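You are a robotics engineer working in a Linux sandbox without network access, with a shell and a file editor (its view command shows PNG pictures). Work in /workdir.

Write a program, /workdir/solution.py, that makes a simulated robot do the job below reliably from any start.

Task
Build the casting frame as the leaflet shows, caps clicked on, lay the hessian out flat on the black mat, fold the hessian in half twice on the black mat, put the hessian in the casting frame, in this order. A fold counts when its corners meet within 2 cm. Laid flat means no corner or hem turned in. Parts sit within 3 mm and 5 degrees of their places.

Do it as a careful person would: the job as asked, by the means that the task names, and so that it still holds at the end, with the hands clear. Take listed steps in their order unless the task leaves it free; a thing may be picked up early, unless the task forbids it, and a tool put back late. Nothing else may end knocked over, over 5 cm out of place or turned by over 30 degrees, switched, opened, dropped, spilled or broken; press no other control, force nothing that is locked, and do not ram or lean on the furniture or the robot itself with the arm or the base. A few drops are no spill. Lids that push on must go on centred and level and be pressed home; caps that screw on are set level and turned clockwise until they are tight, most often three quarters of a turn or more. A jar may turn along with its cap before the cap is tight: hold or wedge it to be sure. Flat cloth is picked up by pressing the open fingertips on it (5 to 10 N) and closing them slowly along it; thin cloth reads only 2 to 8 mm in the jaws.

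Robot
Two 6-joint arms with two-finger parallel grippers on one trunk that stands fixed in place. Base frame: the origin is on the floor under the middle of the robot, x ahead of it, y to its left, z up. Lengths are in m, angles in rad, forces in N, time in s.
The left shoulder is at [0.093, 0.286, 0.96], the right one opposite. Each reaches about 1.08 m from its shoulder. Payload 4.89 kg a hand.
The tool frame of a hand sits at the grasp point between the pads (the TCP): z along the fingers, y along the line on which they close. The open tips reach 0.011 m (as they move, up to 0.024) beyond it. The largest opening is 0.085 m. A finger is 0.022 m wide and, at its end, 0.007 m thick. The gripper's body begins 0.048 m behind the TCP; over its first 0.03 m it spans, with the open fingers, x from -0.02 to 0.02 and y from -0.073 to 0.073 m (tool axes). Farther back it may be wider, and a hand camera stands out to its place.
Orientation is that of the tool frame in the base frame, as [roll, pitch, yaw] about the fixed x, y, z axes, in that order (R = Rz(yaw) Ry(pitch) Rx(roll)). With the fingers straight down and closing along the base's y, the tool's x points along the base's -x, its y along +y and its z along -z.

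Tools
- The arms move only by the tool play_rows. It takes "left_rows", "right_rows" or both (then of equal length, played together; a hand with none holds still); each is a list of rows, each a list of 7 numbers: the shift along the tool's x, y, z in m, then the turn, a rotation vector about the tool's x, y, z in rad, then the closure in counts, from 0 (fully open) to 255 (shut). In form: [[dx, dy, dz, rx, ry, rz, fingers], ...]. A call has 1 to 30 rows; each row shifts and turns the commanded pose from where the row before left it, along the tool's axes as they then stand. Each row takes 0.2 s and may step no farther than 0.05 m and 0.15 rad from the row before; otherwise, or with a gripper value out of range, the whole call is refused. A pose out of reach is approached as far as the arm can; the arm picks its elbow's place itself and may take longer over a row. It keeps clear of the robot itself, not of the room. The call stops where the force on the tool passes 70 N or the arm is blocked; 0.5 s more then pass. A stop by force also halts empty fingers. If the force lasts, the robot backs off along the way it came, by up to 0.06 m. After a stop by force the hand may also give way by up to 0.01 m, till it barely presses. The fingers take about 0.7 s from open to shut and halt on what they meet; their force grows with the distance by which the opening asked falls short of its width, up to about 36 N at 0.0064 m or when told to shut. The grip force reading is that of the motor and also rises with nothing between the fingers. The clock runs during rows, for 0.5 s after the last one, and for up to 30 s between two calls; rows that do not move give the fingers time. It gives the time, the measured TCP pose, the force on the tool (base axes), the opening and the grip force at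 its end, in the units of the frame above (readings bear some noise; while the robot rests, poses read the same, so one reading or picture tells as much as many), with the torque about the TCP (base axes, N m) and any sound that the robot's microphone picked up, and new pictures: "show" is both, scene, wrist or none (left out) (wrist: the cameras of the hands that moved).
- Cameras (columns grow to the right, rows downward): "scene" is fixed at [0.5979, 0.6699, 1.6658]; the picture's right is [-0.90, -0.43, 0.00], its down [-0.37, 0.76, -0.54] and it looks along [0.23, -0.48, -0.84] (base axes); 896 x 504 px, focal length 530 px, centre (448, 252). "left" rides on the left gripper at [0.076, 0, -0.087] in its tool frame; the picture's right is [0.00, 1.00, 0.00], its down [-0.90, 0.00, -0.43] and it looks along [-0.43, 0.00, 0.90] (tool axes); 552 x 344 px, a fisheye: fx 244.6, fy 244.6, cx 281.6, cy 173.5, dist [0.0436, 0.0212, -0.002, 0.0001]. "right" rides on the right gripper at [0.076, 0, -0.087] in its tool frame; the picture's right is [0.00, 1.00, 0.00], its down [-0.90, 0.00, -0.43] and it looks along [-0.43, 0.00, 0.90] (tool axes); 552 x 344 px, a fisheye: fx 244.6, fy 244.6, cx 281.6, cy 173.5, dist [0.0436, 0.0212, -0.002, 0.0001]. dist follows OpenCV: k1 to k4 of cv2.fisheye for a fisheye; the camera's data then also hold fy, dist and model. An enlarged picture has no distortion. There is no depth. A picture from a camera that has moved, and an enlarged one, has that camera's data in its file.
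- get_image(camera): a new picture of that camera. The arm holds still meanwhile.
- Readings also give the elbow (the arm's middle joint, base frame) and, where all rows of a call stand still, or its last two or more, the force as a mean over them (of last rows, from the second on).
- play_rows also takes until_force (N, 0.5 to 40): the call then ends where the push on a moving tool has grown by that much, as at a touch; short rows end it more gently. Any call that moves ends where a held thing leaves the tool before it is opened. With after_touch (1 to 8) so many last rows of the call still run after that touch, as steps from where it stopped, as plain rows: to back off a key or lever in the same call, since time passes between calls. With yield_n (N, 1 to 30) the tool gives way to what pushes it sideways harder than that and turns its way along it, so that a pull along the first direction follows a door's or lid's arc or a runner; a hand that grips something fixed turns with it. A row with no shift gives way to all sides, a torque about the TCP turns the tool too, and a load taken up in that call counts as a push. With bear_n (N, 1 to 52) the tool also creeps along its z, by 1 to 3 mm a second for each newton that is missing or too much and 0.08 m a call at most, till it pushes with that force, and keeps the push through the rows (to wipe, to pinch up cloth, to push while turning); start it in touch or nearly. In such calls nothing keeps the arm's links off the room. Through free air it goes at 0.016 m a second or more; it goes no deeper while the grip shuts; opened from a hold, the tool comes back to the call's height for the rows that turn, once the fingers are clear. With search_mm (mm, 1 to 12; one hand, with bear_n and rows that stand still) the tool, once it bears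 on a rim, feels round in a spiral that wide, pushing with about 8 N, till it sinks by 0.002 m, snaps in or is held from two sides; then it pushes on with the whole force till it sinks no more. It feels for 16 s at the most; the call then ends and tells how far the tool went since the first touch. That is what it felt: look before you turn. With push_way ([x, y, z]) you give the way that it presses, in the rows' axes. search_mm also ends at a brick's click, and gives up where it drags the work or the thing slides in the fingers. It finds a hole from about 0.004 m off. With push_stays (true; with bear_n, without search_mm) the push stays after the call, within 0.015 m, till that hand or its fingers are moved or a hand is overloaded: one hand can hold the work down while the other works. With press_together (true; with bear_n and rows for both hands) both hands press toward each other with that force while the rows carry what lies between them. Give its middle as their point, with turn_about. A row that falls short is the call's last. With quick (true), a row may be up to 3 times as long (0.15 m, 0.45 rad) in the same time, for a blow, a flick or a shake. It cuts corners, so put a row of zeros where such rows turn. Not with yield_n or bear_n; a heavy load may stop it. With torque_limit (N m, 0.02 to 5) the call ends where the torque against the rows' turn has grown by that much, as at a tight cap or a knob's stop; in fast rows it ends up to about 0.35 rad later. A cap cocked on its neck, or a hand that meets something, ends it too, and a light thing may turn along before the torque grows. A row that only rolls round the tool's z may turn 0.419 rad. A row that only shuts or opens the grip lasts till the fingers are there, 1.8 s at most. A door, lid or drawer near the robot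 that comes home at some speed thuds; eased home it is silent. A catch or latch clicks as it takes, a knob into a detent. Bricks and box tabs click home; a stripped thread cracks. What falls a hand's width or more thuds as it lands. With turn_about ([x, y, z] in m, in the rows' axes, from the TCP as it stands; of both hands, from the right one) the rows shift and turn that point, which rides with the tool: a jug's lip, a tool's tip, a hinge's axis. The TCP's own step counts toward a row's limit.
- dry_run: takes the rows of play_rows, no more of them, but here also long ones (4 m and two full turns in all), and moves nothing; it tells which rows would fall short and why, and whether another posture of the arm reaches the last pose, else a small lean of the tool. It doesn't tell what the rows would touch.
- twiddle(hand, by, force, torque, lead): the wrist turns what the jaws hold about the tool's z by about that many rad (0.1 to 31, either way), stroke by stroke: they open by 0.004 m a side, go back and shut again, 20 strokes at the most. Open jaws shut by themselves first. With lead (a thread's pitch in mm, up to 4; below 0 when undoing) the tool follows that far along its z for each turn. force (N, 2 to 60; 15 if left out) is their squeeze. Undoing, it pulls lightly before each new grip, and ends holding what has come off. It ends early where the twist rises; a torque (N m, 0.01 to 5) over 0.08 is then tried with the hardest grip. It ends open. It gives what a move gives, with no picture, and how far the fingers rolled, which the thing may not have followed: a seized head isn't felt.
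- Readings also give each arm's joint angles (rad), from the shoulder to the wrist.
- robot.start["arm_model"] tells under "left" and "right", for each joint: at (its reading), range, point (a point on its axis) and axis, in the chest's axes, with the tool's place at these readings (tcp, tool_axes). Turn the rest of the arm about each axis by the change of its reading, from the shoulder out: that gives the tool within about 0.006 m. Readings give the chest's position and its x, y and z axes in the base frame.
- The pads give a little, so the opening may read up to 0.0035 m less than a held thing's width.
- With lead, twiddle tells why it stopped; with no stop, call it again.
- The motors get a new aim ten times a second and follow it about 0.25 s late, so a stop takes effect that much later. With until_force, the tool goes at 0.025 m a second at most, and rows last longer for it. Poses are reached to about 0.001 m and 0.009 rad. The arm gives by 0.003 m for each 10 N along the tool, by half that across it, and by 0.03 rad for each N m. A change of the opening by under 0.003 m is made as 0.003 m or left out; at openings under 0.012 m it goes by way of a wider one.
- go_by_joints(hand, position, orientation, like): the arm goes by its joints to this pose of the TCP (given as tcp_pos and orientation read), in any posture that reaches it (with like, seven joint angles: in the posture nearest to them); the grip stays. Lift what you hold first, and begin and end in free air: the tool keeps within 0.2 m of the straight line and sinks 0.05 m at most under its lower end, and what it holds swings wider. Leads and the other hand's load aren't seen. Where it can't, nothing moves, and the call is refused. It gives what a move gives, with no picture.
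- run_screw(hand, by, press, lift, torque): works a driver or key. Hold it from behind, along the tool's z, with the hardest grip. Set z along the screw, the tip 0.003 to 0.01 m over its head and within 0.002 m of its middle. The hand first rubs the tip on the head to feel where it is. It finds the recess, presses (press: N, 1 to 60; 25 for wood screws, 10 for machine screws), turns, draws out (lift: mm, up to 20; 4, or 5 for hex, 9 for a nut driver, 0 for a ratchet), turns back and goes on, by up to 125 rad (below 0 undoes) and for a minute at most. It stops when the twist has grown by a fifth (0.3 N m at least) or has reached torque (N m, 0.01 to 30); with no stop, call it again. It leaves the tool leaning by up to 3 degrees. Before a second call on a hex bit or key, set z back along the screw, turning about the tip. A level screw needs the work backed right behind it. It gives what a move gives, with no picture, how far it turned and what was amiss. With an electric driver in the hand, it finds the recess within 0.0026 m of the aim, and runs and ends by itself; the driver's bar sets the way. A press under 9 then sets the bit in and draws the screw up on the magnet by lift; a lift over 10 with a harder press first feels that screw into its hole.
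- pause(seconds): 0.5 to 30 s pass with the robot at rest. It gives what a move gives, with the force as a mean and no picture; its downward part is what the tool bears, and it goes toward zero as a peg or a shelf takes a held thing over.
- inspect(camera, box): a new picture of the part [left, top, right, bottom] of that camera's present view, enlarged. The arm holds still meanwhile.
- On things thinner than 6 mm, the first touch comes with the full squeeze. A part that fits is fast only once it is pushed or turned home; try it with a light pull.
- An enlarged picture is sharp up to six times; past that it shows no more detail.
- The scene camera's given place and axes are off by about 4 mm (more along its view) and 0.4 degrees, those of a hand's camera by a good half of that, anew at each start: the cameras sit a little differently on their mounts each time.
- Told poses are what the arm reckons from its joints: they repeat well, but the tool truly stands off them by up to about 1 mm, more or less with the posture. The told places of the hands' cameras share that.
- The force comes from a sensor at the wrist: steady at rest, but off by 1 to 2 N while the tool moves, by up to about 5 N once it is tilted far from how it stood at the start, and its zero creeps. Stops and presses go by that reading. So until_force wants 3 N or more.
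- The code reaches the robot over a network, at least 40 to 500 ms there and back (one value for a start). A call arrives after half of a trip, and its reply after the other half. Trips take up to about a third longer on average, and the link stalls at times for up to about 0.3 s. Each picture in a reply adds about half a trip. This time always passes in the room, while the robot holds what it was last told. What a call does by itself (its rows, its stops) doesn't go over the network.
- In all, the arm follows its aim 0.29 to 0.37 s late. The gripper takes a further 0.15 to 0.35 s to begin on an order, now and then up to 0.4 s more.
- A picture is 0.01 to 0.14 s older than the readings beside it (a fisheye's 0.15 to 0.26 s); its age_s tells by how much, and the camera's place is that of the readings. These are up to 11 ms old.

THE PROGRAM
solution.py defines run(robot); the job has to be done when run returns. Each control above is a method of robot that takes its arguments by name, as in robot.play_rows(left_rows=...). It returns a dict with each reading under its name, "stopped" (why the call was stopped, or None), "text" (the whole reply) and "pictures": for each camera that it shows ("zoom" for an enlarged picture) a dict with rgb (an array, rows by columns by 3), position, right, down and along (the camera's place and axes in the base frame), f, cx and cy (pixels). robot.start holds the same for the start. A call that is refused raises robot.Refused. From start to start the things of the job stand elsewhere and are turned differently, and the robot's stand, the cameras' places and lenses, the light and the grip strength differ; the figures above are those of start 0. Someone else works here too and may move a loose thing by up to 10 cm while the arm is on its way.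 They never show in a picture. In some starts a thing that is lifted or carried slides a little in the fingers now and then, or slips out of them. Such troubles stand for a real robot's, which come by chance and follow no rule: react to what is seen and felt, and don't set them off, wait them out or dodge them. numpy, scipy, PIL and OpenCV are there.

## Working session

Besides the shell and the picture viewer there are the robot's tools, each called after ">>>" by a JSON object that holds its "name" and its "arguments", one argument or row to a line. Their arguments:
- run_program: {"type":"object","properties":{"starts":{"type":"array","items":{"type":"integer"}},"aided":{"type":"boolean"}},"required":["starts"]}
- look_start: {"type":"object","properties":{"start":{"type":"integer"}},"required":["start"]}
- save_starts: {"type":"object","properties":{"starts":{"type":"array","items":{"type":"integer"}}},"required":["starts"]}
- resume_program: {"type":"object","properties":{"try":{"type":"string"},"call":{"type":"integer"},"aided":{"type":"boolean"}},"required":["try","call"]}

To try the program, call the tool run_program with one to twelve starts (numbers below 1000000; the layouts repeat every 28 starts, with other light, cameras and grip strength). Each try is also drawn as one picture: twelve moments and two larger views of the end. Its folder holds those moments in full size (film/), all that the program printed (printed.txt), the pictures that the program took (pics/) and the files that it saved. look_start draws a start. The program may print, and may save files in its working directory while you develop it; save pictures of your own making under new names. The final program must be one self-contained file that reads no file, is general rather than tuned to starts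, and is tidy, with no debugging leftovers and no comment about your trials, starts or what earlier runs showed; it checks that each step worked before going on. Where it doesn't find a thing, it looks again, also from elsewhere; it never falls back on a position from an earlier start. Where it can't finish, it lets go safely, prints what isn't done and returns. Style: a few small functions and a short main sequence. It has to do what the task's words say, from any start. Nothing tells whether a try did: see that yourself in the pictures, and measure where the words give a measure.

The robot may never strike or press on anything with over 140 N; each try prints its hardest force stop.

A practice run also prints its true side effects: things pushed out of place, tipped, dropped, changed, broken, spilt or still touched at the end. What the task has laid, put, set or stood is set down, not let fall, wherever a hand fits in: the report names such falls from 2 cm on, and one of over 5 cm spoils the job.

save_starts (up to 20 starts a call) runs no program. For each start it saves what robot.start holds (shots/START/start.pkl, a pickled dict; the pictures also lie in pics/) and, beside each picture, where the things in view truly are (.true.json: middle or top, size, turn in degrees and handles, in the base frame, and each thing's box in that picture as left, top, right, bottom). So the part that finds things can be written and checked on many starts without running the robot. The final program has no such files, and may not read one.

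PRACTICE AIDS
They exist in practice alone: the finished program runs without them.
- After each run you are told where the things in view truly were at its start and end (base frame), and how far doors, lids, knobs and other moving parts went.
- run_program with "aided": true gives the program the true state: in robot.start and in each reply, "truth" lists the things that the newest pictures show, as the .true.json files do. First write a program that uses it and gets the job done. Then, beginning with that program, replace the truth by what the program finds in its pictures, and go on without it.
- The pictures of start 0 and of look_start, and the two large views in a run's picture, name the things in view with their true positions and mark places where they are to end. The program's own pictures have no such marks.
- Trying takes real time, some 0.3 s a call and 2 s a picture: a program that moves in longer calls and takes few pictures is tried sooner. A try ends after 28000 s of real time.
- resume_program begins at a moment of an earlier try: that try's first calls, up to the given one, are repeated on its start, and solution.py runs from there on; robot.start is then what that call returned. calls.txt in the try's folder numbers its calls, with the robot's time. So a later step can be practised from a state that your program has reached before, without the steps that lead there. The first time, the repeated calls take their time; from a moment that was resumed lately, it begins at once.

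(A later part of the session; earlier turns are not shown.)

```bash
cd /workdir && cat src/c_frame.py && cat dev.py x.py mk.py drv_frame.py drv_cloth.py t_fallen.py
```

```text
# ---------------------------------------------------------------- building the frame

LOOKOUTS = [pose((0.84, 0.22), 1.12, 0, (8, 0)), pose((0.70, 0.38), 1.10), pose((0.74, 0.0), 1.10),
            pose((0.78, 0.50), 1.08, -90), pose((0.80, 0.15), 1.05, -130)]
TRAVEL = 0.13           # height of the TCP over the table on the way
TRIES = 5


def rise(hand, z):
    if hand.pose[2] < z:
        hand.go(shifted(hand.pose, (0, 0, z - hand.pose[2])))


def search(hand, see, what, lookouts=LOOKOUTS):
    """Looks from one place after another till see(picture) gives something."""
    for lookout in lookouts:
        hand.go((lookout, OPEN), still=1)
        found = see(hand.look(172, 172))
        if len(found):
            return found
    raise Stuck(f'no {what} is to be seen')


def camera_over(point, z, yaw, tilt=0):
    """The pose from which the upper middle of the hand's picture falls on a point."""
    at = pose(point, z, yaw, -tilt * heading(yaw))
    camera, gaze = at[:3] + axes(at) @ CAMERA, axes(at) @ (-0.26, 0, 0.97)
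    return shifted(at, (point[:3] - camera - gaze * (point[2] - camera[2]) / gaze[2])[:2])


def find_frame(hand, z=0.76):
    """Measures the base from several sides; the same pictures tell how the camera sits on the hand."""
    def see(picture):
        outline = inlay_outline(picture, z)
        return [] if outline is None else inlay_guess(picture, outline, z)
    for _ in range(TRIES):
        guess, views = search(hand, see, 'base', LOOKOUTS[1:]), []
        for yaw, height, tilt in ((60, 0.19, 12), (0, 0.17, 0), (-40, 0.24, -10), (-90, 0.19, 8), (-150, 0.17, 0)):
            hand.go(camera_over(guess, z + height, yaw, tilt), still=2)
            picture = hand.look(130, 130)
            views += [(picture, outline) for outline in [inlay_outline(picture, z)] if outline is not None]
        if len(views) >= 4:
            inlay, error, misfit = fit_inlay(views, guess)
            note('frame', inlay, error * 1000, misfit)
            if misfit < 0.0012:
                hand.mount_error += error
                return Frame(inlay[:2], inlay[3], inlay[2] - INLAY_TOP)
    raise Stuck('the base could not be measured')


def on_frame(frame, x, y, height):
    return np.r_[frame.centre, frame.table] + spin(frame.yaw) @ (x, y, height)


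def over_base(frame, point):
    return np.all(np.abs((np.r_[point[:2] - frame.centre, 0] @ spin(frame.yaw))[:2]) < INLAY + 0.03)


def fence_grip(hand, fence, offset, table):
    """The pose and opening for taking a fence beside its middle, tipped over it as far as the reach needs."""
    top = fence[:2] - offset * heading(fence[2])
    outward = heading(fence[2] + 90) * np.sign(heading(fence[2] + 90) @ (top - hand.root[:2]))
    for tilt in range(56):
        cos, sin = heading(tilt)
        depth = 0.022 * cos ** 2
        excess = (depth + THICK / 2 * sin) * sin / cos
        at = pose(top, table + TALL, fence[2], tilt * outward)
        at = backed(shifted(at, -excess / 2 * np.r_[cos * outward, sin]), TIP - depth)
        if hand.slack(at) > 0.009:
            return at, THICK * cos + excess + 0.008
    return None, None


def take_fence(hand, kind, frame):
    """Takes the nearest loose fence of a kind; gives how far from its middle, or None if that failed."""
    def loose(picture):
        return [f for f in see_fences(picture, kind, frame.table) if not over_base(frame, f)]
    fence = min(search(hand, loose, kind.name), key=lambda f: f[0])
    for _ in range(TRIES):
        for offset in (kind.hole - CAMERA[0], 0.06):
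            at, opening = fence_grip(hand, fence, offset, frame.table)
            if at is not None and np.hypot(*at[4:]) < 30:
                break
        if at is None:
            raise Stuck(f'a {kind.name} is out of reach')
        hover = backed(at, 0.075)
        hand.go((shifted(hover, (0, 0, max(0, frame.table + TRAVEL - hover[2]))), OPEN), hover, still=2)
        seen = loose(hand.look())
        if not seen:
            return None
        before, fence = fence, min(seen, key=lambda f: apart(f, fence))
        note('fence', fence, at, opening)
        if apart(fence, before) < 0.008:
            break
    at, opening = fence_grip(hand, fence, offset, frame.table)
    hand.go((backed(at, 0.06), opening), backed(at, 0.032), still=1)
    if not hand.feel(at, 6):
        hand.grip(0, jaw=0.004)
        note('gripped', hand)
        if hand.holds(THICK):
            return offset
        hand.grip(opening, jaw=0.004)
    hand.go(hover)
    return None


def fence_in_hand(hand, kind, offset):
    """How far the held fence's middle lies from the TCP along the fence; None if it is not seen there."""
    at, turn = hand.pose, axes(hand.pose) @ np.diag([-1.0, 1, -1])
    move, steps = fit_fence(hand.look(100, 100), kind, at[:3] + turn @ (offset, 0, -0.003), turn, (0.02, 0.0015, 0.01, 0, 0, 0))
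    _, ends, holes = np.linalg.norm(steps, axis=-1)
    note('in hand', move[:3] * 1000, np.linalg.norm(steps, axis=-1).ravel(), hand.width, [(t['centre'], t['tilt']) for t in truth(kind.name)])
    return offset + move[0] if hand.holds(THICK) and ends.max() > 0.45 and holes.max() > 0.2 else None


def jiggle(hand, about, radius, force):
    """Circles round a place while bearing down lightly."""
    circle = [pose(about[:2] + radius * heading(angle), hand.pose[2], about[3]) for angle in range(0, 721, 45)]
    hand.go(*circle, pose(about, hand.pose[2], about[3]), still=1, bear_n=force)


def lower_on_pins(hand, home, force):
    """Lowers the held part, jiggling it where it catches; tells whether it got home."""
    for radius in (0.002, 0.002, 0.003, 0.004, None):
        hand.feel(shifted(home, (0, 0, -0.012)), force)
        note('down', hand, home[:4])
        if hand.pose[2] < home[2] + 0.003:
            return True
        if radius:
            jiggle(hand, home, radius, 6)
            note('jiggled', hand)
    return False


def seat_fence(hand, kind, offset, place, yaw, frame):
    """Lowers the held fence onto its two pins, its top's middle to a place; tells whether it went home."""
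    hand.go(pose(place[:2] - offset * heading(yaw), frame.table + TRAVEL, yaw), still=2, step=0.03)
    offset = fence_in_hand(hand, kind, offset)
    if offset is None:
        return False
    home = pose(place[:2] - offset * heading(yaw), place[2] + 0.002, yaw)
    hand.settle(shifted(home, (0, 0, 0.044 + kind.tongue)))
    if not lower_on_pins(hand, home, 12):
        return False
    hand.grip(0.032, jaw=0.005)
    rise(hand, frame.table + TRAVEL)
    return fence_in_place(hand, kind, place, yaw, frame)


def look_at_frame(hand, frame):
    hand.go((camera_over(on_frame(frame, 0, 0, TALL), frame.table + 0.24, 0), OPEN), still=2)
    return hand.look(140, 140)


def fence_in_place(hand, kind, place, yaw, frame):
    fence, steps = fit_standing(look_at_frame(hand, frame), kind, place, yaw)
    note('placed', (fence - (*place[:2], yaw)) * (1000, 1000, 1), np.linalg.norm(steps, axis=-1).ravel(), [(t['centre'], t['tilt']) for t in truth(kind.name)])
    return True


def set_down(hand, at, table):
    """Stands the held part on the table and lets go."""
    rise(hand, table + TRAVEL)
    hand.go(shifted(at, (0, 0, hand.pose[2] - at[2])), shifted(at, (0, 0, 0.03)), step=0.03)
    hand.feel(shifted(at, (0, 0, -0.015)), 10)
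    note('set down', hand)
    hand.grip(0.04, jaw=0.004)
    rise(hand, table + TRAVEL)


def fit_a_fence(hand, kind, place, yaw, frame):
    """Brings a fence onto its pins; one that can only be taken with a leaning hand is first stood nearer."""
    for _ in range(2 * TRIES):
        offset = take_fence(hand, kind, frame)
        if offset is None:
            continue
        spot, lean = hand.pose, np.hypot(*hand.pose[4:])
        rise(hand, frame.table + TRAVEL)
        if lean < 28 and seat_fence(hand, kind, offset, place, yaw, frame):
            return
        if lean >= 28:
            across = nearest(frame.yaw + 90, -60)
            spot = pose(on_frame(frame, 0.168, 0, 0)[:2] - offset * heading(across), frame.table + TALL, across)
        if hand.holds(THICK):
            set_down(hand, spot, frame.table)
        else:
            note('LOST', truth(kind.name))
    raise Stuck(f'a {kind.name} would not go on its pins')


def pins(frame):
    """Where the middles of the four caps belong."""
    return [on_frame(frame, x * LONG.hole, y * SHORT.hole, BASE_TOP + TALL + CAP / 2) for x in (1, -1) for y in (-1, 1)]


def cap_yaw(cap, others, frame):
    """The yaw at which the fingers, coming down beside a cap, stay clearest of the other caps and the base."""
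    def room(yaw):
        fingers = [cap[:2] + side * out * heading(yaw + 90) + along * heading(yaw)
                   for side in (-1, 1) for out in (0.016, 0.028) for along in (-0.011, 0, 0.011)]
        to_base = (np.abs((fingers - frame.centre) @ spin(frame.yaw)[:2, :2]) - INLAY - 0.033).max(1).min()
        return min([0.012, to_base] + [apart(fingers, other).min() - CAP / 2 for other in others])
    return max(range(-135, 45, 15), key=lambda yaw: room(yaw) - 1e-5 * abs(yaw + 90))


def take_cap(hand, frame):
    """Takes a loose cap; tells whether it is in the jaws."""
    def loose(picture):
        fitted = on_plane(picture, project(picture, pins(frame)), frame.table + CAP / 2)
        return [cap for cap in see_caps(picture, frame.table + CAP / 2)
                if not over_base(frame, cap) and apart(cap, fitted).min() > 0.012 and apart(cap, hand.root) < 1.05]
    caps = search(hand, loose, 'loose cap', LOOKOUTS[1:] + LOOKOUTS[:1])
    cap = min(caps, key=lambda c: c[0])
    for _ in range(TRIES):
        yaw = cap_yaw(cap, [other for other in caps if apart(other, cap) > 0.01], frame)
        hand.go((pose(cap[:2] + 0.05 * heading(yaw), frame.table + 0.11, yaw), OPEN), still=2)
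        caps = loose(hand.look(130, 130))
        if not caps:
            return False
        before, cap = cap, min(caps, key=lambda c: apart(c, cap))
        note('cap', cap, yaw)
        if apart(cap, before) < 0.008:
            break
    at = pose(cap, frame.table + 0.004 + TIP, yaw)
    hand.go((shifted(at, (0, 0, 0.07)), CAP + 0.012))
    hand.settle(shifted(at, (0, 0, 0.022)))
    if not hand.feel(at, 6):
        hand.grip(0, jaw=0.005)
        note('gripped', hand)
        if hand.holds(CAP):
            return True
        hand.grip(CAP + 0.012, jaw=0.005)
    rise(hand, frame.table + TRAVEL)
    return False


def fit_a_cap(hand, pin, frame):
    for _ in range(2 * TRIES):
        if not take_cap(hand, frame):
            continue
        spot = hand.pose
        rise(hand, frame.table + 0.11)
        home = pose(pin, pin[2] - CAP / 2 + 0.004 + TIP, spot[3])
        hand.go(shifted(home, (0, 0, 0.03)), step=0.03)
        hand.settle(shifted(home, (0, 0, 0.018)))
        hand.look(70, 190)
        note('cap above', hand, [(t['centre'], t['tilt']) for t in truth('pin cap')])
        hand.rig.sounds.clear()
        if hand.holds(CAP) and lower_on_pins(hand, home, 18) and 'snap' in hand.rig.sounds:
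            hand.grip(0.03, jaw=0.005)
            rise(hand, frame.table + 0.11)
            return
        note('CAP FAILED', hand, hand.rig.sounds)
        if hand.holds(CAP):
            set_down(hand, spot, frame.table)
    raise Stuck('a cap would not click on')


def build_frame(hand, frame):
    for side in (-1, 1):
        fit_a_fence(hand, LONG, on_frame(frame, 0, side * (SHORT.hole + 0.0004), BASE_TOP + TALL), frame.yaw, frame)
    for side in (-1, 1):
        fit_a_fence(hand, SHORT, on_frame(frame, side * (LONG.hole + 0.0007), 0, BASE_TOP + TALL), nearest(frame.yaw + 90, -60), frame)
    for pin in pins(frame):
        fit_a_cap(hand, pin, frame)
    caps = see_caps(look_at_frame(hand, frame), pin[2])
    note('caps', [min(apart(cap, pin) for cap in caps) for pin in pins(frame)], [(t['centre'], t['tilt']) for t in truth('pin cap')])
"""development hooks: logging, saving of pictures, truth"""
import sys,pickle,time,os
sys.path.insert(0,'/workdir')
import numpy as np, core
from core import *
np.set_printoptions(precision=4,suppress=True,linewidth=200)
T0=time.time()
class D: n=0; calls=0; truth=None; rig=None; log=open('log.txt','w'); quiet=()
def fmt(a):
    if isinstance(a,Hand): return f"{a.name[0].upper()}{np.round(a.pose[:3],4)}{np.round(a.pose[3:],1)} F{a.read('force')} T{a.read('ft_torque')} w={a.width}"
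    if isinstance(a,(float,np.floating)): return '%.4f'%a
    return str(a).replace('\n','')
def note(*a):
    s=f'[{D.calls} p{D.n} {time.time()-T0:.0f}s] '+' '.join(map(fmt,a)); D.log.write(s+'\n'); D.log.flush()
core.note=note
class Spy:
    def __init__(s,r): s.r=r; s.start=r.start; s.Refused=r.Refused
    def __getattr__(s,k):
        f=getattr(s.r,k)
        def call(**kw):
            rep=f(**kw); D.calls+=1
            if rep.get('truth'): D.truth=rep['truth']
            if k in('inspect','get_image'):
                D.n+=1; p=dict(list(rep['pictures'].values())[0]); p['truth']=rep.get('truth'); p['cam']=kw['camera']
                if D.rig: p['read']={k:v for k,v in D.rig.state.items() if k not in('pictures','text','arm_model','truth')}; p['err']=getattr(D.rig,kw['camera']).mount_error.copy() if kw['camera']!='scene' else None
                pickle.dump(p,open('p%03d.pkl'%D.n,'wb'))
            else:
                ex={a:v for a,v in rep.items() if 'joints allow' not in a and not a.startswith(('stops so','stopped in','left_','right_','chest','time_s','text','pictures','truth')) and v is not None and 'as much as was asked' not in str(v)}
                if ex: note('   *',str(ex)[:300])
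            return rep
        return call
def rig_for(robot):
    D.rig=Rig(Spy(robot)); return D.rig
def truth(name): return [t for t in D.truth or [] if t['name']==name]
def scene(rig,P=(0.785,-0.015,0.78),r=100):
    if not hasattr(D,'sc'): D.sc=rig.robot.r.get_image(camera='scene')['pictures']['scene']; D.calls+=1
    u,v=project(D.sc,P); return rig.robot.inspect(camera='scene',box=[int(b) for b in (max(0,u-r),max(0,v-r),min(895,u+r),min(503,v+r))])
core.truth=truth
def diag_truth():
    t=truth('hessian')
    if not t: return None
    c=np.array(t[0]['own_corners']); return np.linalg.norm(c[0]-c[2])-np.linalg.norm(c[1]-c[3])
core.diag_truth=diag_truth
def gp(tag):
    t=truth('hessian')
    if t:
        c=np.array(t[0]['own_corners'])
        note('GAPS',tag,' '.join(f'{i}{j}:{int(1000*np.linalg.norm(c[i]-c[j]))}' for i,j in itertools.combinations(range(4),2) if np.linalg.norm(c[i]-c[j])<0.08),'c',np.round(c*1000).astype(int).tolist(),t[0]['lies_open'],t[0]['top_z'])
core.gp=gp
def G(g,t): g.robot.get_image(camera='scene'); gp(t)
core.G=G
from dev import *
TOUCH=0.7665
def hes(g=None):
    if g is not None: g.robot.get_image(camera='scene')
    return truth('hessian')[0]
def C(g=None): return np.array(hes(g)['own_corners'])
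def rep(g,tag,fresh=False):
    h=hes(g if fresh else None); print(tag,h['own_corners'],h['lies_open'],h['top_z'])
def pinch(h,p,yaw,w,F=6,jaw=0.003):
    h.go((pose(p,0.82,yaw),w),pose(p,0.774,yaw)); h.feel(pose(p,0.75,yaw),4)
    z=h.pose[2]; h.grip(0,jaw=jaw,bear_n=F); print('pinch',h.name,'z %.4f %.4f'%(z,h.pose[2]),'w',h.width)
def near(h): return h.look(70,205)
def top(g):
    L,R=g.left,g.right
    g.move({L:shifted(L.pose,(0,0,0.06)),R:shifted(R.pose,(0,0,0.06))},{L:pose((0.62,0.3),0.95,L.pose[3]),R:(pose((0.75,-0.02),0.98,0),OPEN)},still=2)
    return R.look(135,150)
def arc(a,b,peak,n=10):
    legs=[]
    for s in np.linspace(0,1,n+1)[1:]:
        k=0.25*(1-np.cos(np.pi*s))+0.5*s
        legs.append({h:shifted(a[h]+(b[h]-a[h])*k,(0,0,peak*np.sin(np.pi*s))) for h in a})
    return legs
def pinch(h,p,yaw,w,F=6,jaw=0.003,lift=0.012):
    h.go((pose(p,0.80,yaw),w),pose(p,0.774,yaw),still=1); h.feel(pose(p,0.75,yaw),4)
    z=h.pose[2]; ok=h.go((None,0),still=2,jaw=jaw,bear_n=F); w0=h.width
    if not ok: h.go((None,0),still=2)
    h.go(shifted(h.pose,(0,0,lift)),step=0.006,still=1)
    print('pinch',h.name,'z %.4f'%z,'w',w0,h.width,ok); return h.width>0.0008
def cpinch(h,tip,az,yaw,din=0.034,dout=0.002,F=8,anchor=1,lift=0.004,jaw=0.003):
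    u=heading(az); w=din+dout; p=np.array(tip[:2])+u*(din-w/2)
    h.go((pose(p,0.80,yaw),w),pose(p,0.774,yaw),still=1); h.feel(pose(p,0.75,yaw),4)
    z=h.pose[2]; ok=h.go((shifted(h.pose,u*w/2*anchor),0),still=2,jaw=jaw,bear_n=F); w0=h.width
    if not ok: h.go((None,0),still=2)
    h.go(shifted(h.pose,(0,0,lift)),step=0.006,still=1)
    print('pinch',h.name,'z %.4f'%z,'w',w0,h.width,ok,h.pose[:3]); return h.width>0.0008
def cpinch(h,tip,az,yaw,din=0.034,dout=0.002,F=8,anchor=1,lift=0.004,jaw=0.003,tilt=0,z0=0.80):
    u=heading(az); w=din+dout; ln=tilt*u; p=np.array(tip[:2])+u*(din-w/2-TIP*np.radians(tilt))
    h.go((pose(p,z0,yaw,ln),w),pose(p,0.778,yaw,ln),still=1); h.feel(pose(p,0.75,yaw,ln),4)
    z=h.pose[2]; ok=h.go((shifted(h.pose,u*w/2*anchor),0),still=2,jaw=jaw,bear_n=F); w0=h.width
    if not ok: h.go((None,0),still=2)
    h.go(shifted(h.pose,(0,0,lift)),step=0.006,still=1)
    print('pinch',h.name,'z %.4f'%z,'w',w0,h.width,ok,h.pose[:3]); return h.width>0.0008
def mpinch(g,spots,w=0.05,F=8,jaw=0.003):
    g.move({h:(pose(p,0.82,y),w) for h,(p,y) in spots.items()},{h:pose(p,0.774,y) for h,(p,y) in spots.items()},still=1)
    for h,(p,y) in spots.items(): h.feel(pose(p,0.75,y),4)
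    ok=g.move({h:(None,0) for h in spots},jaw=jaw,still=2,bear_n=F)
    if not ok: g.move({h:(None,0) for h in spots},still=2)
    print('pinch',[(h.width,h.pose[:3]) for h in spots],ok)
def W(g,x,z,w,lean=0,yc=-0.015,yl=-135,yr=-45):
    return {g.left:pose((x,yc+w/2),z,yl,(lean,0)),g.right:pose((x,yc-w/2),z,yr,(lean,0))}
def sides(c): return np.round(np.linalg.norm(c-np.roll(c,-1,0),axis=1),3)
def rep(g,tag,fresh=False):
    h=hes(g if fresh else None); print(tag,h['own_corners'],h['lies_open'],h['top_z'],sides(np.array(h['own_corners'])))
def gaps(g):
    c=C(); print('  gaps',[(f'{i}{j}',int(1000*np.linalg.norm(c[i]-c[j]))) for i,j in itertools.combinations(range(4),2)])
def diag(c): return np.round([np.linalg.norm(c[0]-c[2]),np.linalg.norm(c[1]-c[3])],4)
def fold1(g,c,bias=0.0,w=0.05,F=8,inset=0.025,look=True):
    L,R=g.left,g.right
    a,b=(c[0]+c[3])[:2]/2,(c[1]+c[2])[:2]/2; u=unit(a-b); yaw=bearing(u); v=heading(yaw-90)
    mpinch(g,{L:(a-inset*u+bias*v,yaw-180),R:(b+inset*u+bias*v,yaw-180)},w=w,F=F); near(L); d=C()-c; print('moved',d[:,0])
    s={L:L.pose,R:R.pose}
    at=lambda d,z,lean=0:{h:pose(s[h][:2]+d*v,z,s[h][3],-lean*v) for h in s}
    g.move(at(0,0.90),at(0.08,0.905),step=0.015,still=2)
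    g.move(at(0.07,0.88),at(0.02,0.84,-10),at(-0.03,0.80,-25),at(-0.05,0.775,-35),at(-0.06,0.773,-35),step=0.015,still=1)
    g.move({h:(None,0.025) for h in s},still=2)
    g.move(at(-0.09,0.80,-35)); top(g); rep(g,'fold1'); c=C(); print('  e1',(c[0]-c[3])*1000,(c[1]-c[2])*1000)
def steps(g,h,tip,az,yaw,din,dout,tilt,F=8,n=4,d=0.009):
    u=heading(az); w=din+dout; ln=tilt*u; p=np.array(tip[:2])+u*(din-w/2-TIP*np.radians(tilt))
    h.go((pose(p,0.82,yaw,ln),w),pose(p,0.782,yaw,ln),still=1); h.feel(pose(p,0.75,yaw,ln),4); h.go(None,still=2,bear_n=F); near(h); print('touch',h.pose[2],h.read('ft_torque'))
    for k in range(n):
        dd=d if k<n-1 else h.opening
        h.go((shifted(h.pose,u*dd/2),h.opening-dd),jaw=0.003,bear_n=F); near(h); print(h.width,h.pose[2],h.read('force'),h.read('ft_torque'),C()[:,1:].ravel())
def foldx(g,c,w=0.05,F=8,inset=0.028,bias=0):
    L,R=g.left,g.right
    a,b=(c[2]+c[3])[:2]/2,(c[0]+c[1])[:2]/2; u=unit(b-a); yaw=bearing(u); v=heading(yaw+90)
    g.move({L:pose((0.62,0.05),0.86,0),R:pose((0.86,-0.1),0.86,0)})
    mpinch(g,{L:(a+inset*u+bias*v,yaw),R:(b-inset*u+bias*v,yaw)},w=w,F=F); d=C(g)-c; print('moved',d[:,1])
    s={L:L.pose,R:R.pose}
    at=lambda d,z,lean=0:{h:pose(s[h][:2]+d*v,z,s[h][3],lean*v) for h in s}
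    g.move(at(0,0.89),at(0.08,0.895),step=0.015,still=2); rep(g,'hang',True)
    g.move(at(0.07,0.875),at(0.02,0.835,10),at(-0.03,0.797,25),at(-0.05,0.775,35),at(-0.06,0.773,35),step=0.015,still=1); print('calls',D.calls)
    g.move({h:(None,0.025) for h in s},still=2)
    g.move(at(-0.09,0.80,35),at(-0.09,0.86,0)); over(g); rep(g,'fold1'); c=C(); print('  e1',(c[0]-c[1])*1000,(c[3]-c[2])*1000)
def over(g):
    L,R=g.left,g.right
    g.move({L:pose((0.60,0.3),0.95,0),R:(pose((0.73,-0.02),0.98,0),OPEN)},still=2); return R.look(135,150)
EDGE=0.59; Z=0.743
def tipat(x,y,z,lean,yaw=-90):
    return backed(pose((x,y),z,yaw,(lean,0)),TIP)
def facegrip(g,h,y,lean=72,z=Z,yaw=-90):
    at=tipat(EDGE-0.006,y,z,lean,yaw)
    h.go((pose((0.50,y),0.87,yaw,(40,0)),0.06),backed(at,0.06),still=1); h.look(110,170)
    h.go(at,step=0.015,still=1); h.look(110,170); h.grip(0,jaw=0.008); h.look(110,170); print('face',h.width,h.read('force'))
def pose_of(p,tool,yaw0):
    lean = heading(bearing(tool[:, 2])) * np.degrees(np.arccos(np.clip(-tool[2, 2], -1, 1)))
    return np.array([*p,nearest(-bearing(axes([0,0,0,0,*lean]).T@tool[:,0]),yaw0,360),*lean])
def pair(g,mid,z,span,lean,turn=0,splay=12):
    out={}
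    for h in (g.left,g.right):
        tool=spin(turn)@Rotation.from_euler('xy',(-h.side*splay,-lean),degrees=True).as_matrix()@axes(pose((0,0),0,-90*h.side))
        tip=np.r_[np.array(mid)+h.side*span/2*heading(turn+90),z]
        out[h]=pose_of(tip-TIP*tool[:,2],tool,turn-90*h.side)
    return out
def opened(P,w): return {h:(p,w) for h,p in P.items()}
def facegrip2(g,y,span,lean=68):
    L,R=g.left,g.right
    at=pair(g,(EDGE-0.007,y),Z,span,lean)
    g.move(opened(pair(g,(0.52,y),0.87,span+0.1,40),0.06),{h:backed(p,0.05) for h,p in at.items()},still=1)
    print(g.move(at,step=0.015,still=1)); L.look(110,170); g.move({h:(None,0) for h in at},jaw=0.008,still=2); L.look(110,170); print('face',L.width,R.width,L.read('force'),R.read('force'),L.pose,R.pose)
import glob
def resume(robot,run):
    g=rig_for(robot); st=os.path.basename(os.getcwd())
    f=[f for f in glob.glob(f'/workdir/runs/{run}_*/state.pk')]
    f=f[0] if len(f)==1 else [a for a in f if a.split('/')[-2].split('_')[1]==st.split('_')[-1]][0]
    F,mat,g.left.mount_error=pickle.load(open(f,'rb')); pickle.dump((F,mat,g.left.mount_error),open('state.pk','wb'))
    return g,g.left,g.right,Frame(*F),Mat(*mat)
def gaps(g,tag=''):
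    c=C(); print(tag,'gaps',' '.join(f'{i}{j}:{int(1000*np.linalg.norm(c[i]-c[j]))}' for i,j in itertools.combinations(range(4),2)),'rel',np.round((c-c[1])*1000).astype(int).tolist())
def side_view(R,x=0.735,y=-0.19):
    R.go((pose((0.70,-0.25),0.9,90,(0,40)),OPEN),pose((x,y),0.775,90,(0,50)),still=2)
def sv(R): return R.rig.robot.inspect(camera="right",box=[170,150,330,230])
def G(g,t): g.robot.get_image(camera='scene'); gp(t)
def flip(g,mat,corners,path,back,rel,span_cut=0.036,hands=None,length=0.276,dy=0.005,shift=0):
    rig=g; near, far = corners[:2].mean(0), corners[2:].mean(0); hands=hands or (rig.left, rig.right)
    span, start = (extent(corners)[1] - span_cut)*(len(hands)-1), np.array((mat.edge - 0.008, near[1]+shift))
    def S(*a):
        if len(hands)==2: return side_by_side(rig,*a)
        return {hands[0]:backed(pose(a[0],a[1],-90*hands[0].side,(a[3],0)),TIP)}
    around = S(start + (0.013, 0), mat.z - 0.003, span, 68)
    rig.move({hand: (at, 0.05) for hand, at in S(start - (0.06, 0), mat.z + 0.13, span + 0.1, 40).items()},
             {hand: backed(at, 0.055) for hand, at in around.items()}, still=1)
    rig.move(around, step=0.015, still=1)
    rig.move({hand: (at, 0.002) for hand, at in S(start, mat.z + 0.001, span, 68).items()}, dict.fromkeys(hands, (None, 0)), jaw=0.006, still=2)
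    note('faces', *hands); G(g,'gripped')
    end = far - (start[0] - far[0] + length + back, -dy-shift)
    carry(rig, *[S(start + part * (end - start), mat.z + z, span, lean) for part, z, lean in path], step=0.012); G(g,'over')
    rig.move({hand: (shifted(hand.pose, (0.008, 0)), 0.016) for hand in hands}, still=2)
    rig.move({hand: shifted(hand.pose, rel) for hand in hands}, step=0.006, still=1); G(g,'released')
    rig.move(S(far, mat.z + 0.1, span + 0.06, 0))
    o=survey(rig, mat, far - (0.065, 0), 0.19); gp('fold2'); return quadrangle(o)
def side_test(g,F,mat,grip,back=0.06,side='fold'):
    L=g.left
    c=quadrangle(survey(g,mat,np.array((0.78,-0.04)),0.19)); gp('start')
    a,b=(c[2],c[1]) if side=='fold' else (c[3],c[0])
    p=a+back*unit(b-a); inward=bearing(a-b)+(90 if side=='fold' else -90); yaw=nearest(inward-90,0)
    L.go(pose(p, mat.z + 0.14, yaw))
    pinch_edge(L,mat,p,inward,yaw,grip); G(g,'pinched'); L.look(80,190)
    w=heading(inward); s=L.pose
    L.go(shifted(s,(*0.015*w,0.05)),shifted(s,(*0.05*w,0.11)),shifted(s,(*0.06*w,0.2)),step=0.015,still=2); G(g,'hang'); note('hang',L)
    y1=yaw-nearest(inward,0,360)
    def held(x,h): return {L: pose(on_frame(F, x, 0, 0), F.table + INLAY_TOP + TIP + h, F.yaw + y1)}
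    carry(g, held(0.07, 0.17), step=0.02, still=3); G(g,'over')
    carry(g, *[held(x, h) for x, h in ((0.07, 0.09), (0.05, 0.078), (0.02, 0.064), (-0.005, 0.044),(-0.022, 0.024), (-0.03, 0.012))], step=0.012)
    L.feel(held(-0.03, -0.005)[L]); note('touch',L); G(g,'touch')
    L.go((shifted(L.pose, (-0.02, 0, 0.002)), 0.04), still=2,jaw=0.006); G(g,'open')
    L.go(shifted(L.pose, (0, 0, 0.1)), step=0.015)
    L.go((camera_over(np.r_[F.centre, mat.z], mat.z + 0.2, 0), OPEN), still=2); L.look(130,130); gp('end')
import glob
open('/workdir/core.py','w').write(''.join(open(f).read() for f in sorted(glob.glob('/workdir/src/*.py'))))
import sys; sys.path.insert(0,'/workdir')
from x import *
def run(robot):
    g=rig_for(robot); L,R=g.left,g.right
    park(R); F=find_frame(L)
    pickle.dump((tuple(F),(0.625,-0.015,0.742,0.591),L.mount_error),open('state.pk','wb'))
    try:
        build_frame(L,F); note('DONE')
    except (Slipped,Stuck) as e:
        import traceback; note('FAIL',repr(e),traceback.format_exc()[-300:])
import sys; sys.path.insert(0,'/workdir')
from x import *
def run(robot):
    g=rig_for(robot); L,R=g.left,g.right
    park(R); F=find_frame(L); mat=find_mat(g,F.table)
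    pickle.dump((tuple(F),tuple(mat),L.mount_error),open('state.pk','wb'))
    try:
        c=lay_out(g,mat); gp('flat'); n=HESSIAN[np.abs(HESSIAN-extent(c)[0]).argmin()]
        c=fold_lengthwise(g,mat,c); gp('fold1')
        c=fold_across(g,mat,c,n)
        c=slide_to_edge(g,mat,c)
        put_in_frame(g,mat,c,F,1-2*(int(os.getcwd()[-1])%2)); gp('frame')
    except (Slipped,Stuck) as e:
        import traceback; note('FAIL',repr(e),traceback.format_exc()[-300:]); gp('fail')
import core,pickle,sys,time
from core import *
np.set_printoptions(precision=3,suppress=True,linewidth=200)
out=[]
core.note=lambda *a: out.append(a)
for f,kind in [('076_start58/p014',LONG),('076_start58/p016',LONG),('076_start58/p015',LONG),('076_start66/p018',SHORT),('076_start66/p024',SHORT),('076_start66/p028',SHORT),('076_start56/p007',SHORT),('076_start56/p007',LONG)]:
    p=pickle.load(open(f'runs/{f}.pkl','rb')); p=remounted(p,p['err']); t=time.time(); out.clear()
    see_fallen(p,kind,0.74); print(f,kind.name,round(time.time()-t,1))
    for o in out[:3]: print('   %.2f'%o[1],*o[2:])
```

```bash
cd /workdir && cat src/d_see_cloth.py src/e_cloth.py
```

```text
# ---------------------------------------------------------------- finding the mat and the hessian

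HESSIAN = np.array([0.276, 0.254])
MAT = np.array([0.32, 0.37, 0.002])
Mat = namedtuple('Mat', 'near y z edge')            # x of its near side, y of its middle, its top, x of the table's edge


def runs_of(flags, along):
    """The stretches of a line over which flags hold, as (from, to)."""
    ends = np.flatnonzero(np.diff(np.r_[0, flags, 0])).reshape(-1, 2)
    return [(along[a], along[b - 1]) for a, b in ends if b - a > 8]


def see_mat(picture, z):
    """The black mat and the table's edge, told by the green of the table; or None."""
    grid = plane_grid(on_plane(picture, (276, 200), z), 0.26, z, 0.001)
    redness, blueness, _ = cv2.split(sample(picture, shades(picture), grid))
    green = (redness < 0.05) & (redness + blueness < -0.16) & (2 * redness - blueness < 0.2)
    strips = runs_of(green[:, 160:360].mean(1) > 0.5, grid[:, 0, 0])
    if not strips:
        return None
    edge, near = strips[0]
    beside = (grid[:, 0, 0] > near + 0.01) & (grid[:, 0, 0] < near + 0.15)
    for right, left in runs_of(green[beside].mean(0) < 0.5, grid[0, :, 1]):
        if abs(left - right - MAT[1]) < 0.02:
            return Mat(near, (left + right) / 2, z, edge)
    return None


def see_hessian(picture, low, high, z):
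    """The hessian's outline within a box, anticlockwise with a point every mm; or None."""
    grid = plane_grid(np.add(low, high) / 2, np.subtract(high, low).max() / 2, z, 0.0007)
    image = np.nan_to_num(sample(picture, shades(picture), grid))
    redness, blueness, light = cv2.split(image)
    inside = np.all((grid[..., :2] > low) & (grid[..., :2] < high), -1)
    cloth = blobs(cv2.erode(np.uint8(inside & (blueness < -0.33) & (redness > 0.05)), disc(9)), 5000)
    if not cloth:
        return None
    seeds = np.int32(cv2.erode(np.uint8((blueness > -0.2) | (redness < -0.05)), disc(5)) | ~inside)
    cv2.fillPoly(seeds, cloth[:1], 2)
    regions = cv2.watershed(np.uint8(np.clip(np.dstack([light * 45, 128 + 120 * image[..., :2]]), 0, 255)), seeds)
    pixels = blobs(cv2.morphologyEx(np.uint8(regions != 1), cv2.MORPH_OPEN, disc(3)))[0]
    outline = gaussian_filter1d(grid[pixels[:, 1], pixels[:, 0], :2], 1.5, axis=0, mode='wrap')
    way = np.r_[0, np.cumsum(apart(outline[1:], outline[:-1]))]
    return np.array([np.interp(np.arange(0, way[-1], 0.001), way, part) for part in outline.T]).T


def sharp_corners(outline):
    """The outline's right-angled corners, as (index, bearing into the cloth)."""
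    def arms(reach):
        ahead, behind = (np.roll(outline, k, 0) - outline for k in (-reach, reach))
        return bearing(ahead.T), (bearing(behind.T) - bearing(ahead.T)) % 360
    (_, close), (ahead, wide) = arms(10), arms(25)
    tips = (close == minimum_filter1d(close, 41, mode='wrap')) & (close < 130) & (np.abs(wide - 88) < 28)
    return [(i, ahead[i] + wide[i] / 2) for i in np.flatnonzero(tips)]


def quadrangle(outline):
    """Where the four sides' lines meet: near left, near right, far right, far left."""
    centre, _, turn = cv2.minAreaRect(np.float32(outline))
    lines = []
    for facing in nearest(turn, 0, 90) + np.array([90, 180, 270, 0]):
        out, along = (outline - centre) @ heading(facing), (outline - centre) @ heading(facing + 90)
        side = outline[(out > 0) & (np.abs(along) < 0.75 * along.max())]
        dx, dy, x, y = cv2.fitLine(np.float32(side * 1000), cv2.DIST_L1, 0, 0.01, 0.01).ravel()
        lines.append(np.cross((x / 1000, y / 1000, 1), (dx, dy, 0)))
    meets = np.cross(lines, np.roll(lines, -1, 0))
    return meets[:, :2] / meets[:, 2:]


def extent(corners):
    """A quadrangle's length away from the robot and its width."""
    return apart(corners, np.roll(corners, 1, 0)).reshape(2, 2).mean(0)


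def is_oblong(outline, size, slack, rounding):
    """Whether an outline fills an oblong of a size, right into its corners."""
    corners = quadrangle(outline)
    filled = cv2.contourArea(np.float32(outline)) / cv2.contourArea(np.float32(corners))
    blunt = apart(outline[:, None], corners).min(0).max()
    misfit = np.abs(np.sort(extent(corners)) - np.sort(size)).max()
    note('oblong', corners, extent(corners), filled, blunt, misfit)
    return misfit < slack and blunt < rounding and abs(filled - 1) < 0.04


# ---------------------------------------------------------------- handling the hessian

MAT_LOOKOUTS = [pose((0.70, 0.0), 1.02), pose((0.66, 0.1), 1.1), pose((0.66, -0.1), 1.1), pose((0.84, 0.0), 1.1)]
Grip = namedtuple('Grip', 'inside outside tilt force draw')     # draw: a first stroke inward that stands a fold up
CORNER_GRIPS = [Grip(0.040, 0.004, 2, 8, 0), Grip(0.044, -0.006, 0, 8, 0)]
FOLD_GRIP = Grip(0.021, 0.014, 4, 5, 0.006)
RIGHTWARD = 0.035       # the hessian is laid this far right of the mat's middle, where both hands reach it upright


def park(hand):
    """Takes a hand up and out to its own side."""
    aside = pose((0.6, 0.36 * hand.side), 1.0, -30 * hand.side)
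    if apart(hand.pose, aside) > 0.01:
        rise(hand, 0.88)
        hand.go(pose((hand.pose[0] * 0.8 + 0.12, 0.27 * hand.side), max(hand.pose[2], 0.95), hand.pose[3]), (aside, OPEN))


def find_mat(rig, table):
    def see(picture):
        return see_mat(picture, table + MAT[2]) or []
    park(rig.right)
    return search(rig.left, see, 'black mat', MAT_LOOKOUTS)


def survey(rig, mat, middle=None, height=0.3):
    """The hessian's outline, seen from right above it."""
    def see(picture):
        outline = see_hessian(picture, (mat.edge - 0.08, mat.y - 0.23), (mat.near + 0.38, mat.y + 0.195), mat.z + 0.001)
        return [] if outline is None else outline
    middle = np.array((mat.near + MAT[0] / 2, mat.y)) if middle is None else middle
    rise(rig.left, mat.z + 0.13)
    park(rig.right)
    for _ in range(3):
        rig.left.go((camera_over(np.r_[middle, mat.z], mat.z + height, 0), OPEN), still=2)
        outline = see(rig.left.look(150, 150))
        if not len(outline):
            outline = search(rig.left, see, 'hessian', MAT_LOOKOUTS)
        before, middle = middle, (outline.min(0) + outline.max(0)) / 2
        if apart(before, middle) < 0.04:
            break
    note('survey', middle, [(t['own_corners'], t['lies_open'], t['top_z']) for t in truth('hessian')])
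    return outline


def holds_cloth(*hands):
    return all(hand.width > 0.0008 for hand in hands)


def carry(rig, *legs, step=0.015, still=1):
    """Moves hands that hold the hessian; raises Slipped if one loses it."""
    rig.move(*legs, step=step, still=still)
    if not holds_cloth(*legs[0]):
        raise Slipped


def touch(rig, spots, opening):
    """Sets the fingertips down on the cloth at {hand: pose}."""
    rig.move({hand: (shifted(at, (0, 0, 0.065)), opening) for hand, at in spots.items()},
             {hand: shifted(at, (0, 0, 0.014)) for hand, at in spots.items()}, still=1)
    for hand, at in spots.items():
        hand.feel(shifted(at, (0, 0, -0.016)))


def pinch(rig, hands, force, drift=(0, 0)):
    """Presses the open fingertips on the cloth and closes them along it; tells whether they hold it."""
    if not rig.move({hand: (shifted(hand.pose, drift), 0) for hand in hands}, jaw=0.003, still=2, bear_n=force):
        rig.move({hand: (None, 0) for hand in hands}, still=2)
    rig.move({hand: shifted(hand.pose, (0, 0, 0.004)) for hand in hands}, still=1)
    note('pinch', *hands)
    return holds_cloth(*hands)


def pinch_edge(hand, mat, point, inward, yaw, grip):
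    """Pinches at an edge: one finger stands inside it and the other sweeps in toward it."""
    way, opening = heading(inward), grip.inside + grip.outside
    at = pose(point + way * (grip.inside - opening / 2), mat.z + 0.001, yaw, grip.tilt * way)
    touch(hand.rig, {hand: backed(at, TIP)}, opening)
    if grip.draw:
        hand.go(shifted(hand.pose, grip.draw * way), step=0.002, still=1, bear_n=grip.force)
    return pinch(hand.rig, [hand], grip.force, way * opening / 2)


def let_go(rig, mat):
    """Lowers onto the mat whatever cloth the hands still hold, and opens them."""
    hands = [hand for hand in (rig.left, rig.right) if hand.opening < 0.003 and holds_cloth(hand)]
    for hand in (rig.left, rig.right):
        if hand not in hands:
            park(hand)
    if hands:
        def over_mat(x, z):
            return {hand: pose((mat.near + x, mat.y + 0.08 * hand.side * (len(hands) - 1)), mat.z + z, hand.pose[3])
                    for hand in hands}
        rig.move(over_mat(0.2, 0.3), over_mat(0.2, 0.2), over_mat(0.1, 0.06), over_mat(0.07, 0.035), step=0.02)
        rig.move({hand: (None, 0.04) for hand in hands}, still=2)


def corner_pairs(outline, mat):
    """Pairs of corners for the left and the right hand that may be the ends of one hem, the likeliest first."""
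    def doubt(pair):
        return abs((pair[1][0] - pair[0][0]) % len(outline) / 1000 - HESSIAN.mean())
    corners = [(i, inward) for i, inward in sharp_corners(outline) if outline[i, 0] > mat.edge + 0.02]
    pairs = [[(outline[i], inward) for i, inward in pair] for pair in sorted(itertools.permutations(corners, 2), key=doubt)]
    return [(left, right) for left, right in pairs if apart(left[0], right[0]) > 0.14 and left[0][1] > right[0][1] - 0.03]


def take_corner(hand, mat, corner, grip):
    """Pinches a corner; gives the yaw that later points it into the laid hessian, or None."""
    tip, inward = corner
    turn = nearest(-45 * hand.side - inward, 0, 360)
    yaw = nearest(inward - 90, -60 * hand.side - turn / 2)
    hand.go(pose(tip, mat.z + 0.16, yaw))
    if pinch_edge(hand, mat, tip, inward, yaw, grip):
        return yaw + turn
    hand.grip(0.03)
    return None


def spread(rig, mat, yaws):
    """Lifts the hessian by two corners, draws their hem taut and lays it down toward the robot."""
    def held(x, z, span):
        return {hand: pose((mat.near + x, mat.y - RIGHTWARD + hand.side * span / 2), mat.z + z, yaw)
                for hand, yaw in yaws.items()}
    high = held(0.155, 0.33, 0.18)
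    carry(rig, {hand: np.r_[((2 * hand.pose + at) / 3)[:2], mat.z + 0.18, ((hand.pose + at) / 2)[3:]] for hand, at in high.items()},
          high, step=0.025)
    rig.move(held(0.155, 0.33, 0.27), step=0.003, until_force=4.5)
    span = apart(rig.left.pose, rig.right.pose) - 0.006
    note('taut', span, *yaws)
    carry(rig, held(0.34, 0.29, span), step=0.02, still=4)
    carry(rig, *[held(x, z, span) for x, z in ((0.335, 0.26), (0.275, 0.238), (0.215, 0.208), (0.145, 0.163), (0.09, 0.113),
                                               (0.06, 0.068), (0.05, 0.033))], step=0.014)
    for hand in yaws:
        hand.feel(shifted(hand.pose, (0, 0, -0.02)))
    rig.move({hand: (shifted(hand.pose, -0.022 * heading(-45 * hand.side)), 0.044) for hand in yaws}, jaw=0.003, bear_n=5, still=1)
    rig.move(*[{hand: shifted(hand.pose, (*-out * heading(-45 * hand.side), up)) for hand in yaws}
               for out, up in ((0, 0.008), (0.035, 0.008), (0.035, 0.05))], step=0.012)


def tug(rig, mat, corners, shifts):
    """Presses on corners and draws them along the mat; shifts is {hand: (corner's index, shift)}."""
    inward = {hand: unit(corners.mean(0) - corners[i]) for hand, (i, _) in shifts.items()}
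    spots = {hand: pose(corners[i] + 0.025 * inward[hand], mat.z + TIP, -90 * hand.side) for hand, (i, _) in shifts.items()}
    rig.move({hand: (shifted(at, (0, 0.03 * hand.side, 0.1)), 0) for hand, at in spots.items()},
             {hand: shifted(at, (0, 0, 0.006)) for hand, at in spots.items()}, still=1)
    rig.move(dict.fromkeys(spots), still=6, bear_n=5)
    note('press', *spots)
    rig.move({hand: shifted(hand.pose, by) for hand, (_, by) in shifts.items()}, step=0.003, bear_n=5, still=2)
    note('drawn', *spots)
    rig.move({hand: shifted(hand.pose, (0, 0, 0.05)) for hand in spots})


def square_up(rig, mat, outline):
    """Draws the nearly flat hessian smooth toward the robot, then tugs it till its diagonals are alike."""
    corners = quadrangle(outline)
    tug(rig, mat, corners, {hand: (i, (min(mat.near + 0.008 - corners[i, 0], -0.004), 0.002 * hand.side))
                            for i, hand in enumerate((rig.left, rig.right))})
    for left in range(3, -1, -1):
        outline = survey(rig, mat)
        corners = quadrangle(outline)
        ways = [unit(corners[i] - corners[i - 2]) for i in (0, 3)]
        skew = np.ptp(outline @ ways[1]) - np.ptp(outline @ ways[0]) + 0.002
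        note('skew', skew, diag_truth())
        if abs(skew) < 0.005 or not left or not is_oblong(outline, HESSIAN, 0.02, 0.02):
            return outline
        shift = (0.003 + abs(skew) / 2) * ways[int(skew < 0)]
        tug(rig, mat, corners, {rig.left: (0 if skew > 0 else 3, shift), rig.right: (2 if skew > 0 else 1, -shift)})


def lay_out(rig, mat):
    """Lays the hessian out flat on the mat; gives its corners."""
    for attempt in range(12):
        outline = survey(rig, mat)
        if is_oblong(outline, HESSIAN, 0.03, 0.03):
            outline = square_up(rig, mat, outline)
            if is_oblong(outline, HESSIAN, 0.01, 0.01):
                return quadrangle(outline)
        pairs = corner_pairs(outline, mat)
        note('pairs', pairs)
        if not pairs:
            raise Stuck('no corners')
        park(rig.left)
        yaws = {}
        for hand, corner, first in ((rig.right, pairs[0][1], 0), (rig.left, pairs[0][0], 1)):
            for tried in range(3):
                yaws[hand] = take_corner(hand, mat, corner, CORNER_GRIPS[(first + tried) % 2])
                if yaws[hand] is not None:
                    break
            else:
                raise Stuck('missed')
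        spread(rig, mat, yaws)
    raise Stuck('the hessian would not lie flat')


def fold_lengthwise(rig, mat, corners):
    """Lifts the hessian by its middle line and lays it down doubled, its near end a little over the table's edge."""
    near, far = corners[:2].mean(0), corners[2:].mean(0)
    yaw, hands = bearing(far - near), (rig.left, rig.right)
    spots = {hand: pose(end + 0.028 * hand.side * heading(yaw), mat.z + TIP, yaw) for hand, end in zip(hands, (near, far))}
    rig.left.go(shifted(spots[rig.left], (-0.03, 0.06, 0.12)))
    rig.right.go(shifted(spots[rig.right], (-0.03, -0.12, 0.12)))
    for _ in range(3):
        touch(rig, spots, 0.05)
        pinch(rig, list(spots), 8)
        spots = {hand: at for hand, at in spots.items() if not holds_cloth(hand)}
        if not spots:
            break
    else:
        raise Slipped
    span, y = apart(rig.left.pose, rig.right.pose), mat.y - 0.08
    def held(x, dy, z, lean=0):
        return {hand: pose((x + span * (hand is rig.right), y + dy), mat.z + z, 0, (0, lean)) for hand in hands}
    x, x_edge = mat.near + 0.04, mat.edge + 0.001
    carry(rig, {hand: shifted(hand.pose, (0, 0, 0.12)) for hand in hands}, held(x, 0.14, 0.153), still=2)
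    carry(rig, held(x, 0.13, 0.133), held(x, 0.08, 0.093, 10), held(x, 0.03, 0.055, 25), held(x, 0.01, 0.033, 35), held(x, 0, 0.031, 35))
    carry(rig, held(x_edge, 0, 0.031, 35), step=0.012)
    rig.move({hand: (None, 0.025) for hand in hands}, still=2)
    rig.move(held(x_edge, -0.03, 0.058, 35), held(x_edge, -0.03, 0.12))
    size = extent(corners) * (1, 0.5)
    outline = survey(rig, mat, np.array((mat.edge + 0.11, y + 0.08)), 0.26)
    if not is_oblong(outline, size, 0.012, 0.03):
        raise Slipped
    return quadrangle(outline)


def in_a_row(hands, middle, z, span, lean):
    """Poses with the fingertips of one or both hands on a line across, leaning away from the robot; two wrists are splayed."""
    poses = {}
    for hand in hands:
        yaw, out = -90 * hand.side, hand.side * (len(hands) - 1)
        tool = Rotation.from_euler('xy', (-12 * out, -lean), degrees=True).as_matrix() @ axes(pose((0, 0), 0, yaw))
        poses[hand] = pose_with((middle[0], middle[1] + out * span / 2, z) - TIP * tool[:, 2], tool, yaw)
    return poses


def take_by_faces(rig, mat, hands, y, span, lean):
    """Closes the jaws on cloth that overhangs the table's edge, one finger under and one over it; gives where."""
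    place = np.array((mat.edge - 0.008, y))
    around = in_a_row(hands, place + (0.007 + 0.03 * heading(lean)[0], 0), mat.z - 0.003, span, lean)
    rig.move({hand: (at, 0.06) for hand, at in in_a_row(hands, place - (0.06, 0), mat.z + 0.13, span + 0.1, 40).items()},
             {hand: backed(at, 0.055) for hand, at in around.items()}, still=1)
    rig.move(around, step=0.015, still=1)
    rig.move({hand: (at, 0.002) for hand, at in in_a_row(hands, place, mat.z + 0.001, span, lean).items()},
             dict.fromkeys(hands, (None, 0)), jaw=0.006, still=2)
    note('faces', *hands)
    return place


def fold_across(rig, mat, corners, length):
    """Takes the strip's overhanging end and lays it over onto the far end; gives the packet's corners."""
    far, span, hands = corners[2:].mean(0), extent(corners)[1] - 0.036, (rig.left, rig.right)
    start = take_by_faces(rig, mat, hands, corners[:2, 1].mean(), span, 68)
    end = far - (start[0] - far[0] + length + 0.024, -0.004)
    carry(rig, *[in_a_row(hands, start + part * (end - start), mat.z + z, span, lean) for part, z, lean in
                 ((0.07, 0.031, 62), (0.25, 0.066, 45), (0.5, 0.086, 20), (0.75, 0.071, -5), (0.92, 0.046, -15), (1, 0.025, -18))],
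          step=0.012)
    rig.move({hand: (shifted(hand.pose, (0.008, 0)), 0.016) for hand in hands}, still=2)
    rig.move({hand: shifted(hand.pose, (0.03, 0, -0.008)) for hand in hands}, step=0.006, still=1)
    rig.move(in_a_row(hands, far, mat.z + 0.1, span + 0.06, 0))
    for _ in range(3):
        outline = survey(rig, mat, far - (0.065, 0), 0.19)
        packet = quadrangle(outline)
        excess = packet[3, 0] - far[0]
        note('excess', excess); gp('fold2')
        if not is_oblong(outline, extent(corners) * (0.5, 1) + (0, 0.003), 0.012, 0.015):
            break
        if excess < 0.011:
            return packet
        touch(rig, {rig.left: pose(packet[2:].mean(0) - (0.045, 0), mat.z + 0.02)}, 0.07)
        rig.left.go(shifted(rig.left.pose, (0.005 - excess, 0)), step=0.003, still=1, bear_n=4)
    raise Slipped


def press_fold(hand, mat, corners):
    """Presses the packet's last fold flat with the open fingertips."""
    along = corners[0] - corners[1]
    at = pose(corners[0] - 0.055 * unit(along) + 0.018 * heading(bearing(along) - 90), mat.z + 0.02, bearing(along) - 90)
    hand.go((shifted(at, (0, 0, 0.06)), OPEN), shifted(at, (0, 0, 0.03)))
    hand.go(at, step=0.008, still=1)
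    hand.go(None, still=6, bear_n=12)
    note('pressed', hand)
    rise(hand, mat.z + 0.09)


def slide_to_edge(rig, mat, corners):
    """Draws the packet by its last fold round a quarter turn, till its hems overhang the table's edge; gives its corners."""
    hand, fold, inward = rig.left, corners[:2].mean(0), bearing(corners[0] - corners[1]) - 90
    hand.go(pose(fold, mat.z + 0.14, inward - 90))
    if not pinch_edge(hand, mat, fold, inward, inward - 90, FOLD_GRIP):
        raise Slipped
    G(rig, 'pinched')
    start, radius = hand.pose, hand.pose[0] - mat.edge - 0.033
    carry(rig, *[{hand: pose(start[:2] + radius * (heading(90 + turn) - (0, 1)), start[2], turn - 90)} for turn in range(10, 91, 10)],
          step=0.012)
    G(rig, 'dragged')
    hand.go((shifted(hand.pose, (0, -0.006)), 0.02), still=2)
    hand.go(shifted(hand.pose, (0, -0.004, 0.05)), step=0.015)
    outline = survey(rig, mat, hand.pose[:2] + (0, 0.05), 0.19)
    gp('released')
    if not is_oblong(outline, extent(corners), 0.012, 0.015):
        note('NOT OBLONG')
    return quadrangle(outline)


def put_in_frame(rig, mat, corners, frame, way):
    """Takes the packet by its overhanging hems and lays it in the frame, turned over."""
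    hand = rig.left
    start = take_by_faces(rig, mat, [hand], corners[:2, 1].mean() + 0.006, 0, 85)
    G(rig, 'gripped')
    carry(rig, *[in_a_row([hand], start + (x, 0), mat.z + z, 0, lean)
                 for x, z, lean in ((0.008, 0.035, 62), (0.043, 0.095, 25), (0.078, 0.15, 0), (0.09, 0.21, 0))])
    def held(x, height, lean=0):
        return in_a_row([hand], on_frame(frame, way * x, 0.006, 0), frame.table + INLAY_TOP + height, 0, -way * lean)
    carry(rig, held(-0.07, 0.195), step=0.02, still=4)
    G(rig, 'hang')
    carry(rig, *[held(*at) for at in ((-0.07, 0.115), (-0.05, 0.1), (-0.02, 0.086), (0.01, 0.064, 8), (0.032, 0.038, 16), (0.045, 0.014, 20))],
          step=0.012)
    G(rig, 'down')
    hand.go((shifted(hand.pose, (way * 0.006, 0)), 0.018), still=2)
    hand.go(shifted(hand.pose, (way * 0.012, 0, 0.02)), shifted(hand.pose, (way * 0.02, 0, 0.1)), step=0.012)
    hand.go((camera_over(np.r_[frame.centre, mat.z], mat.z + 0.2, 0), OPEN), still=2)
    outline = see_hessian(hand.look(130, 130), frame.centre - INLAY, frame.centre + INLAY, frame.table + INLAY_TOP + 0.005)
    if outline is None or not is_oblong(outline, extent(corners), 0.012, 0.015):
        raise Slipped
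```

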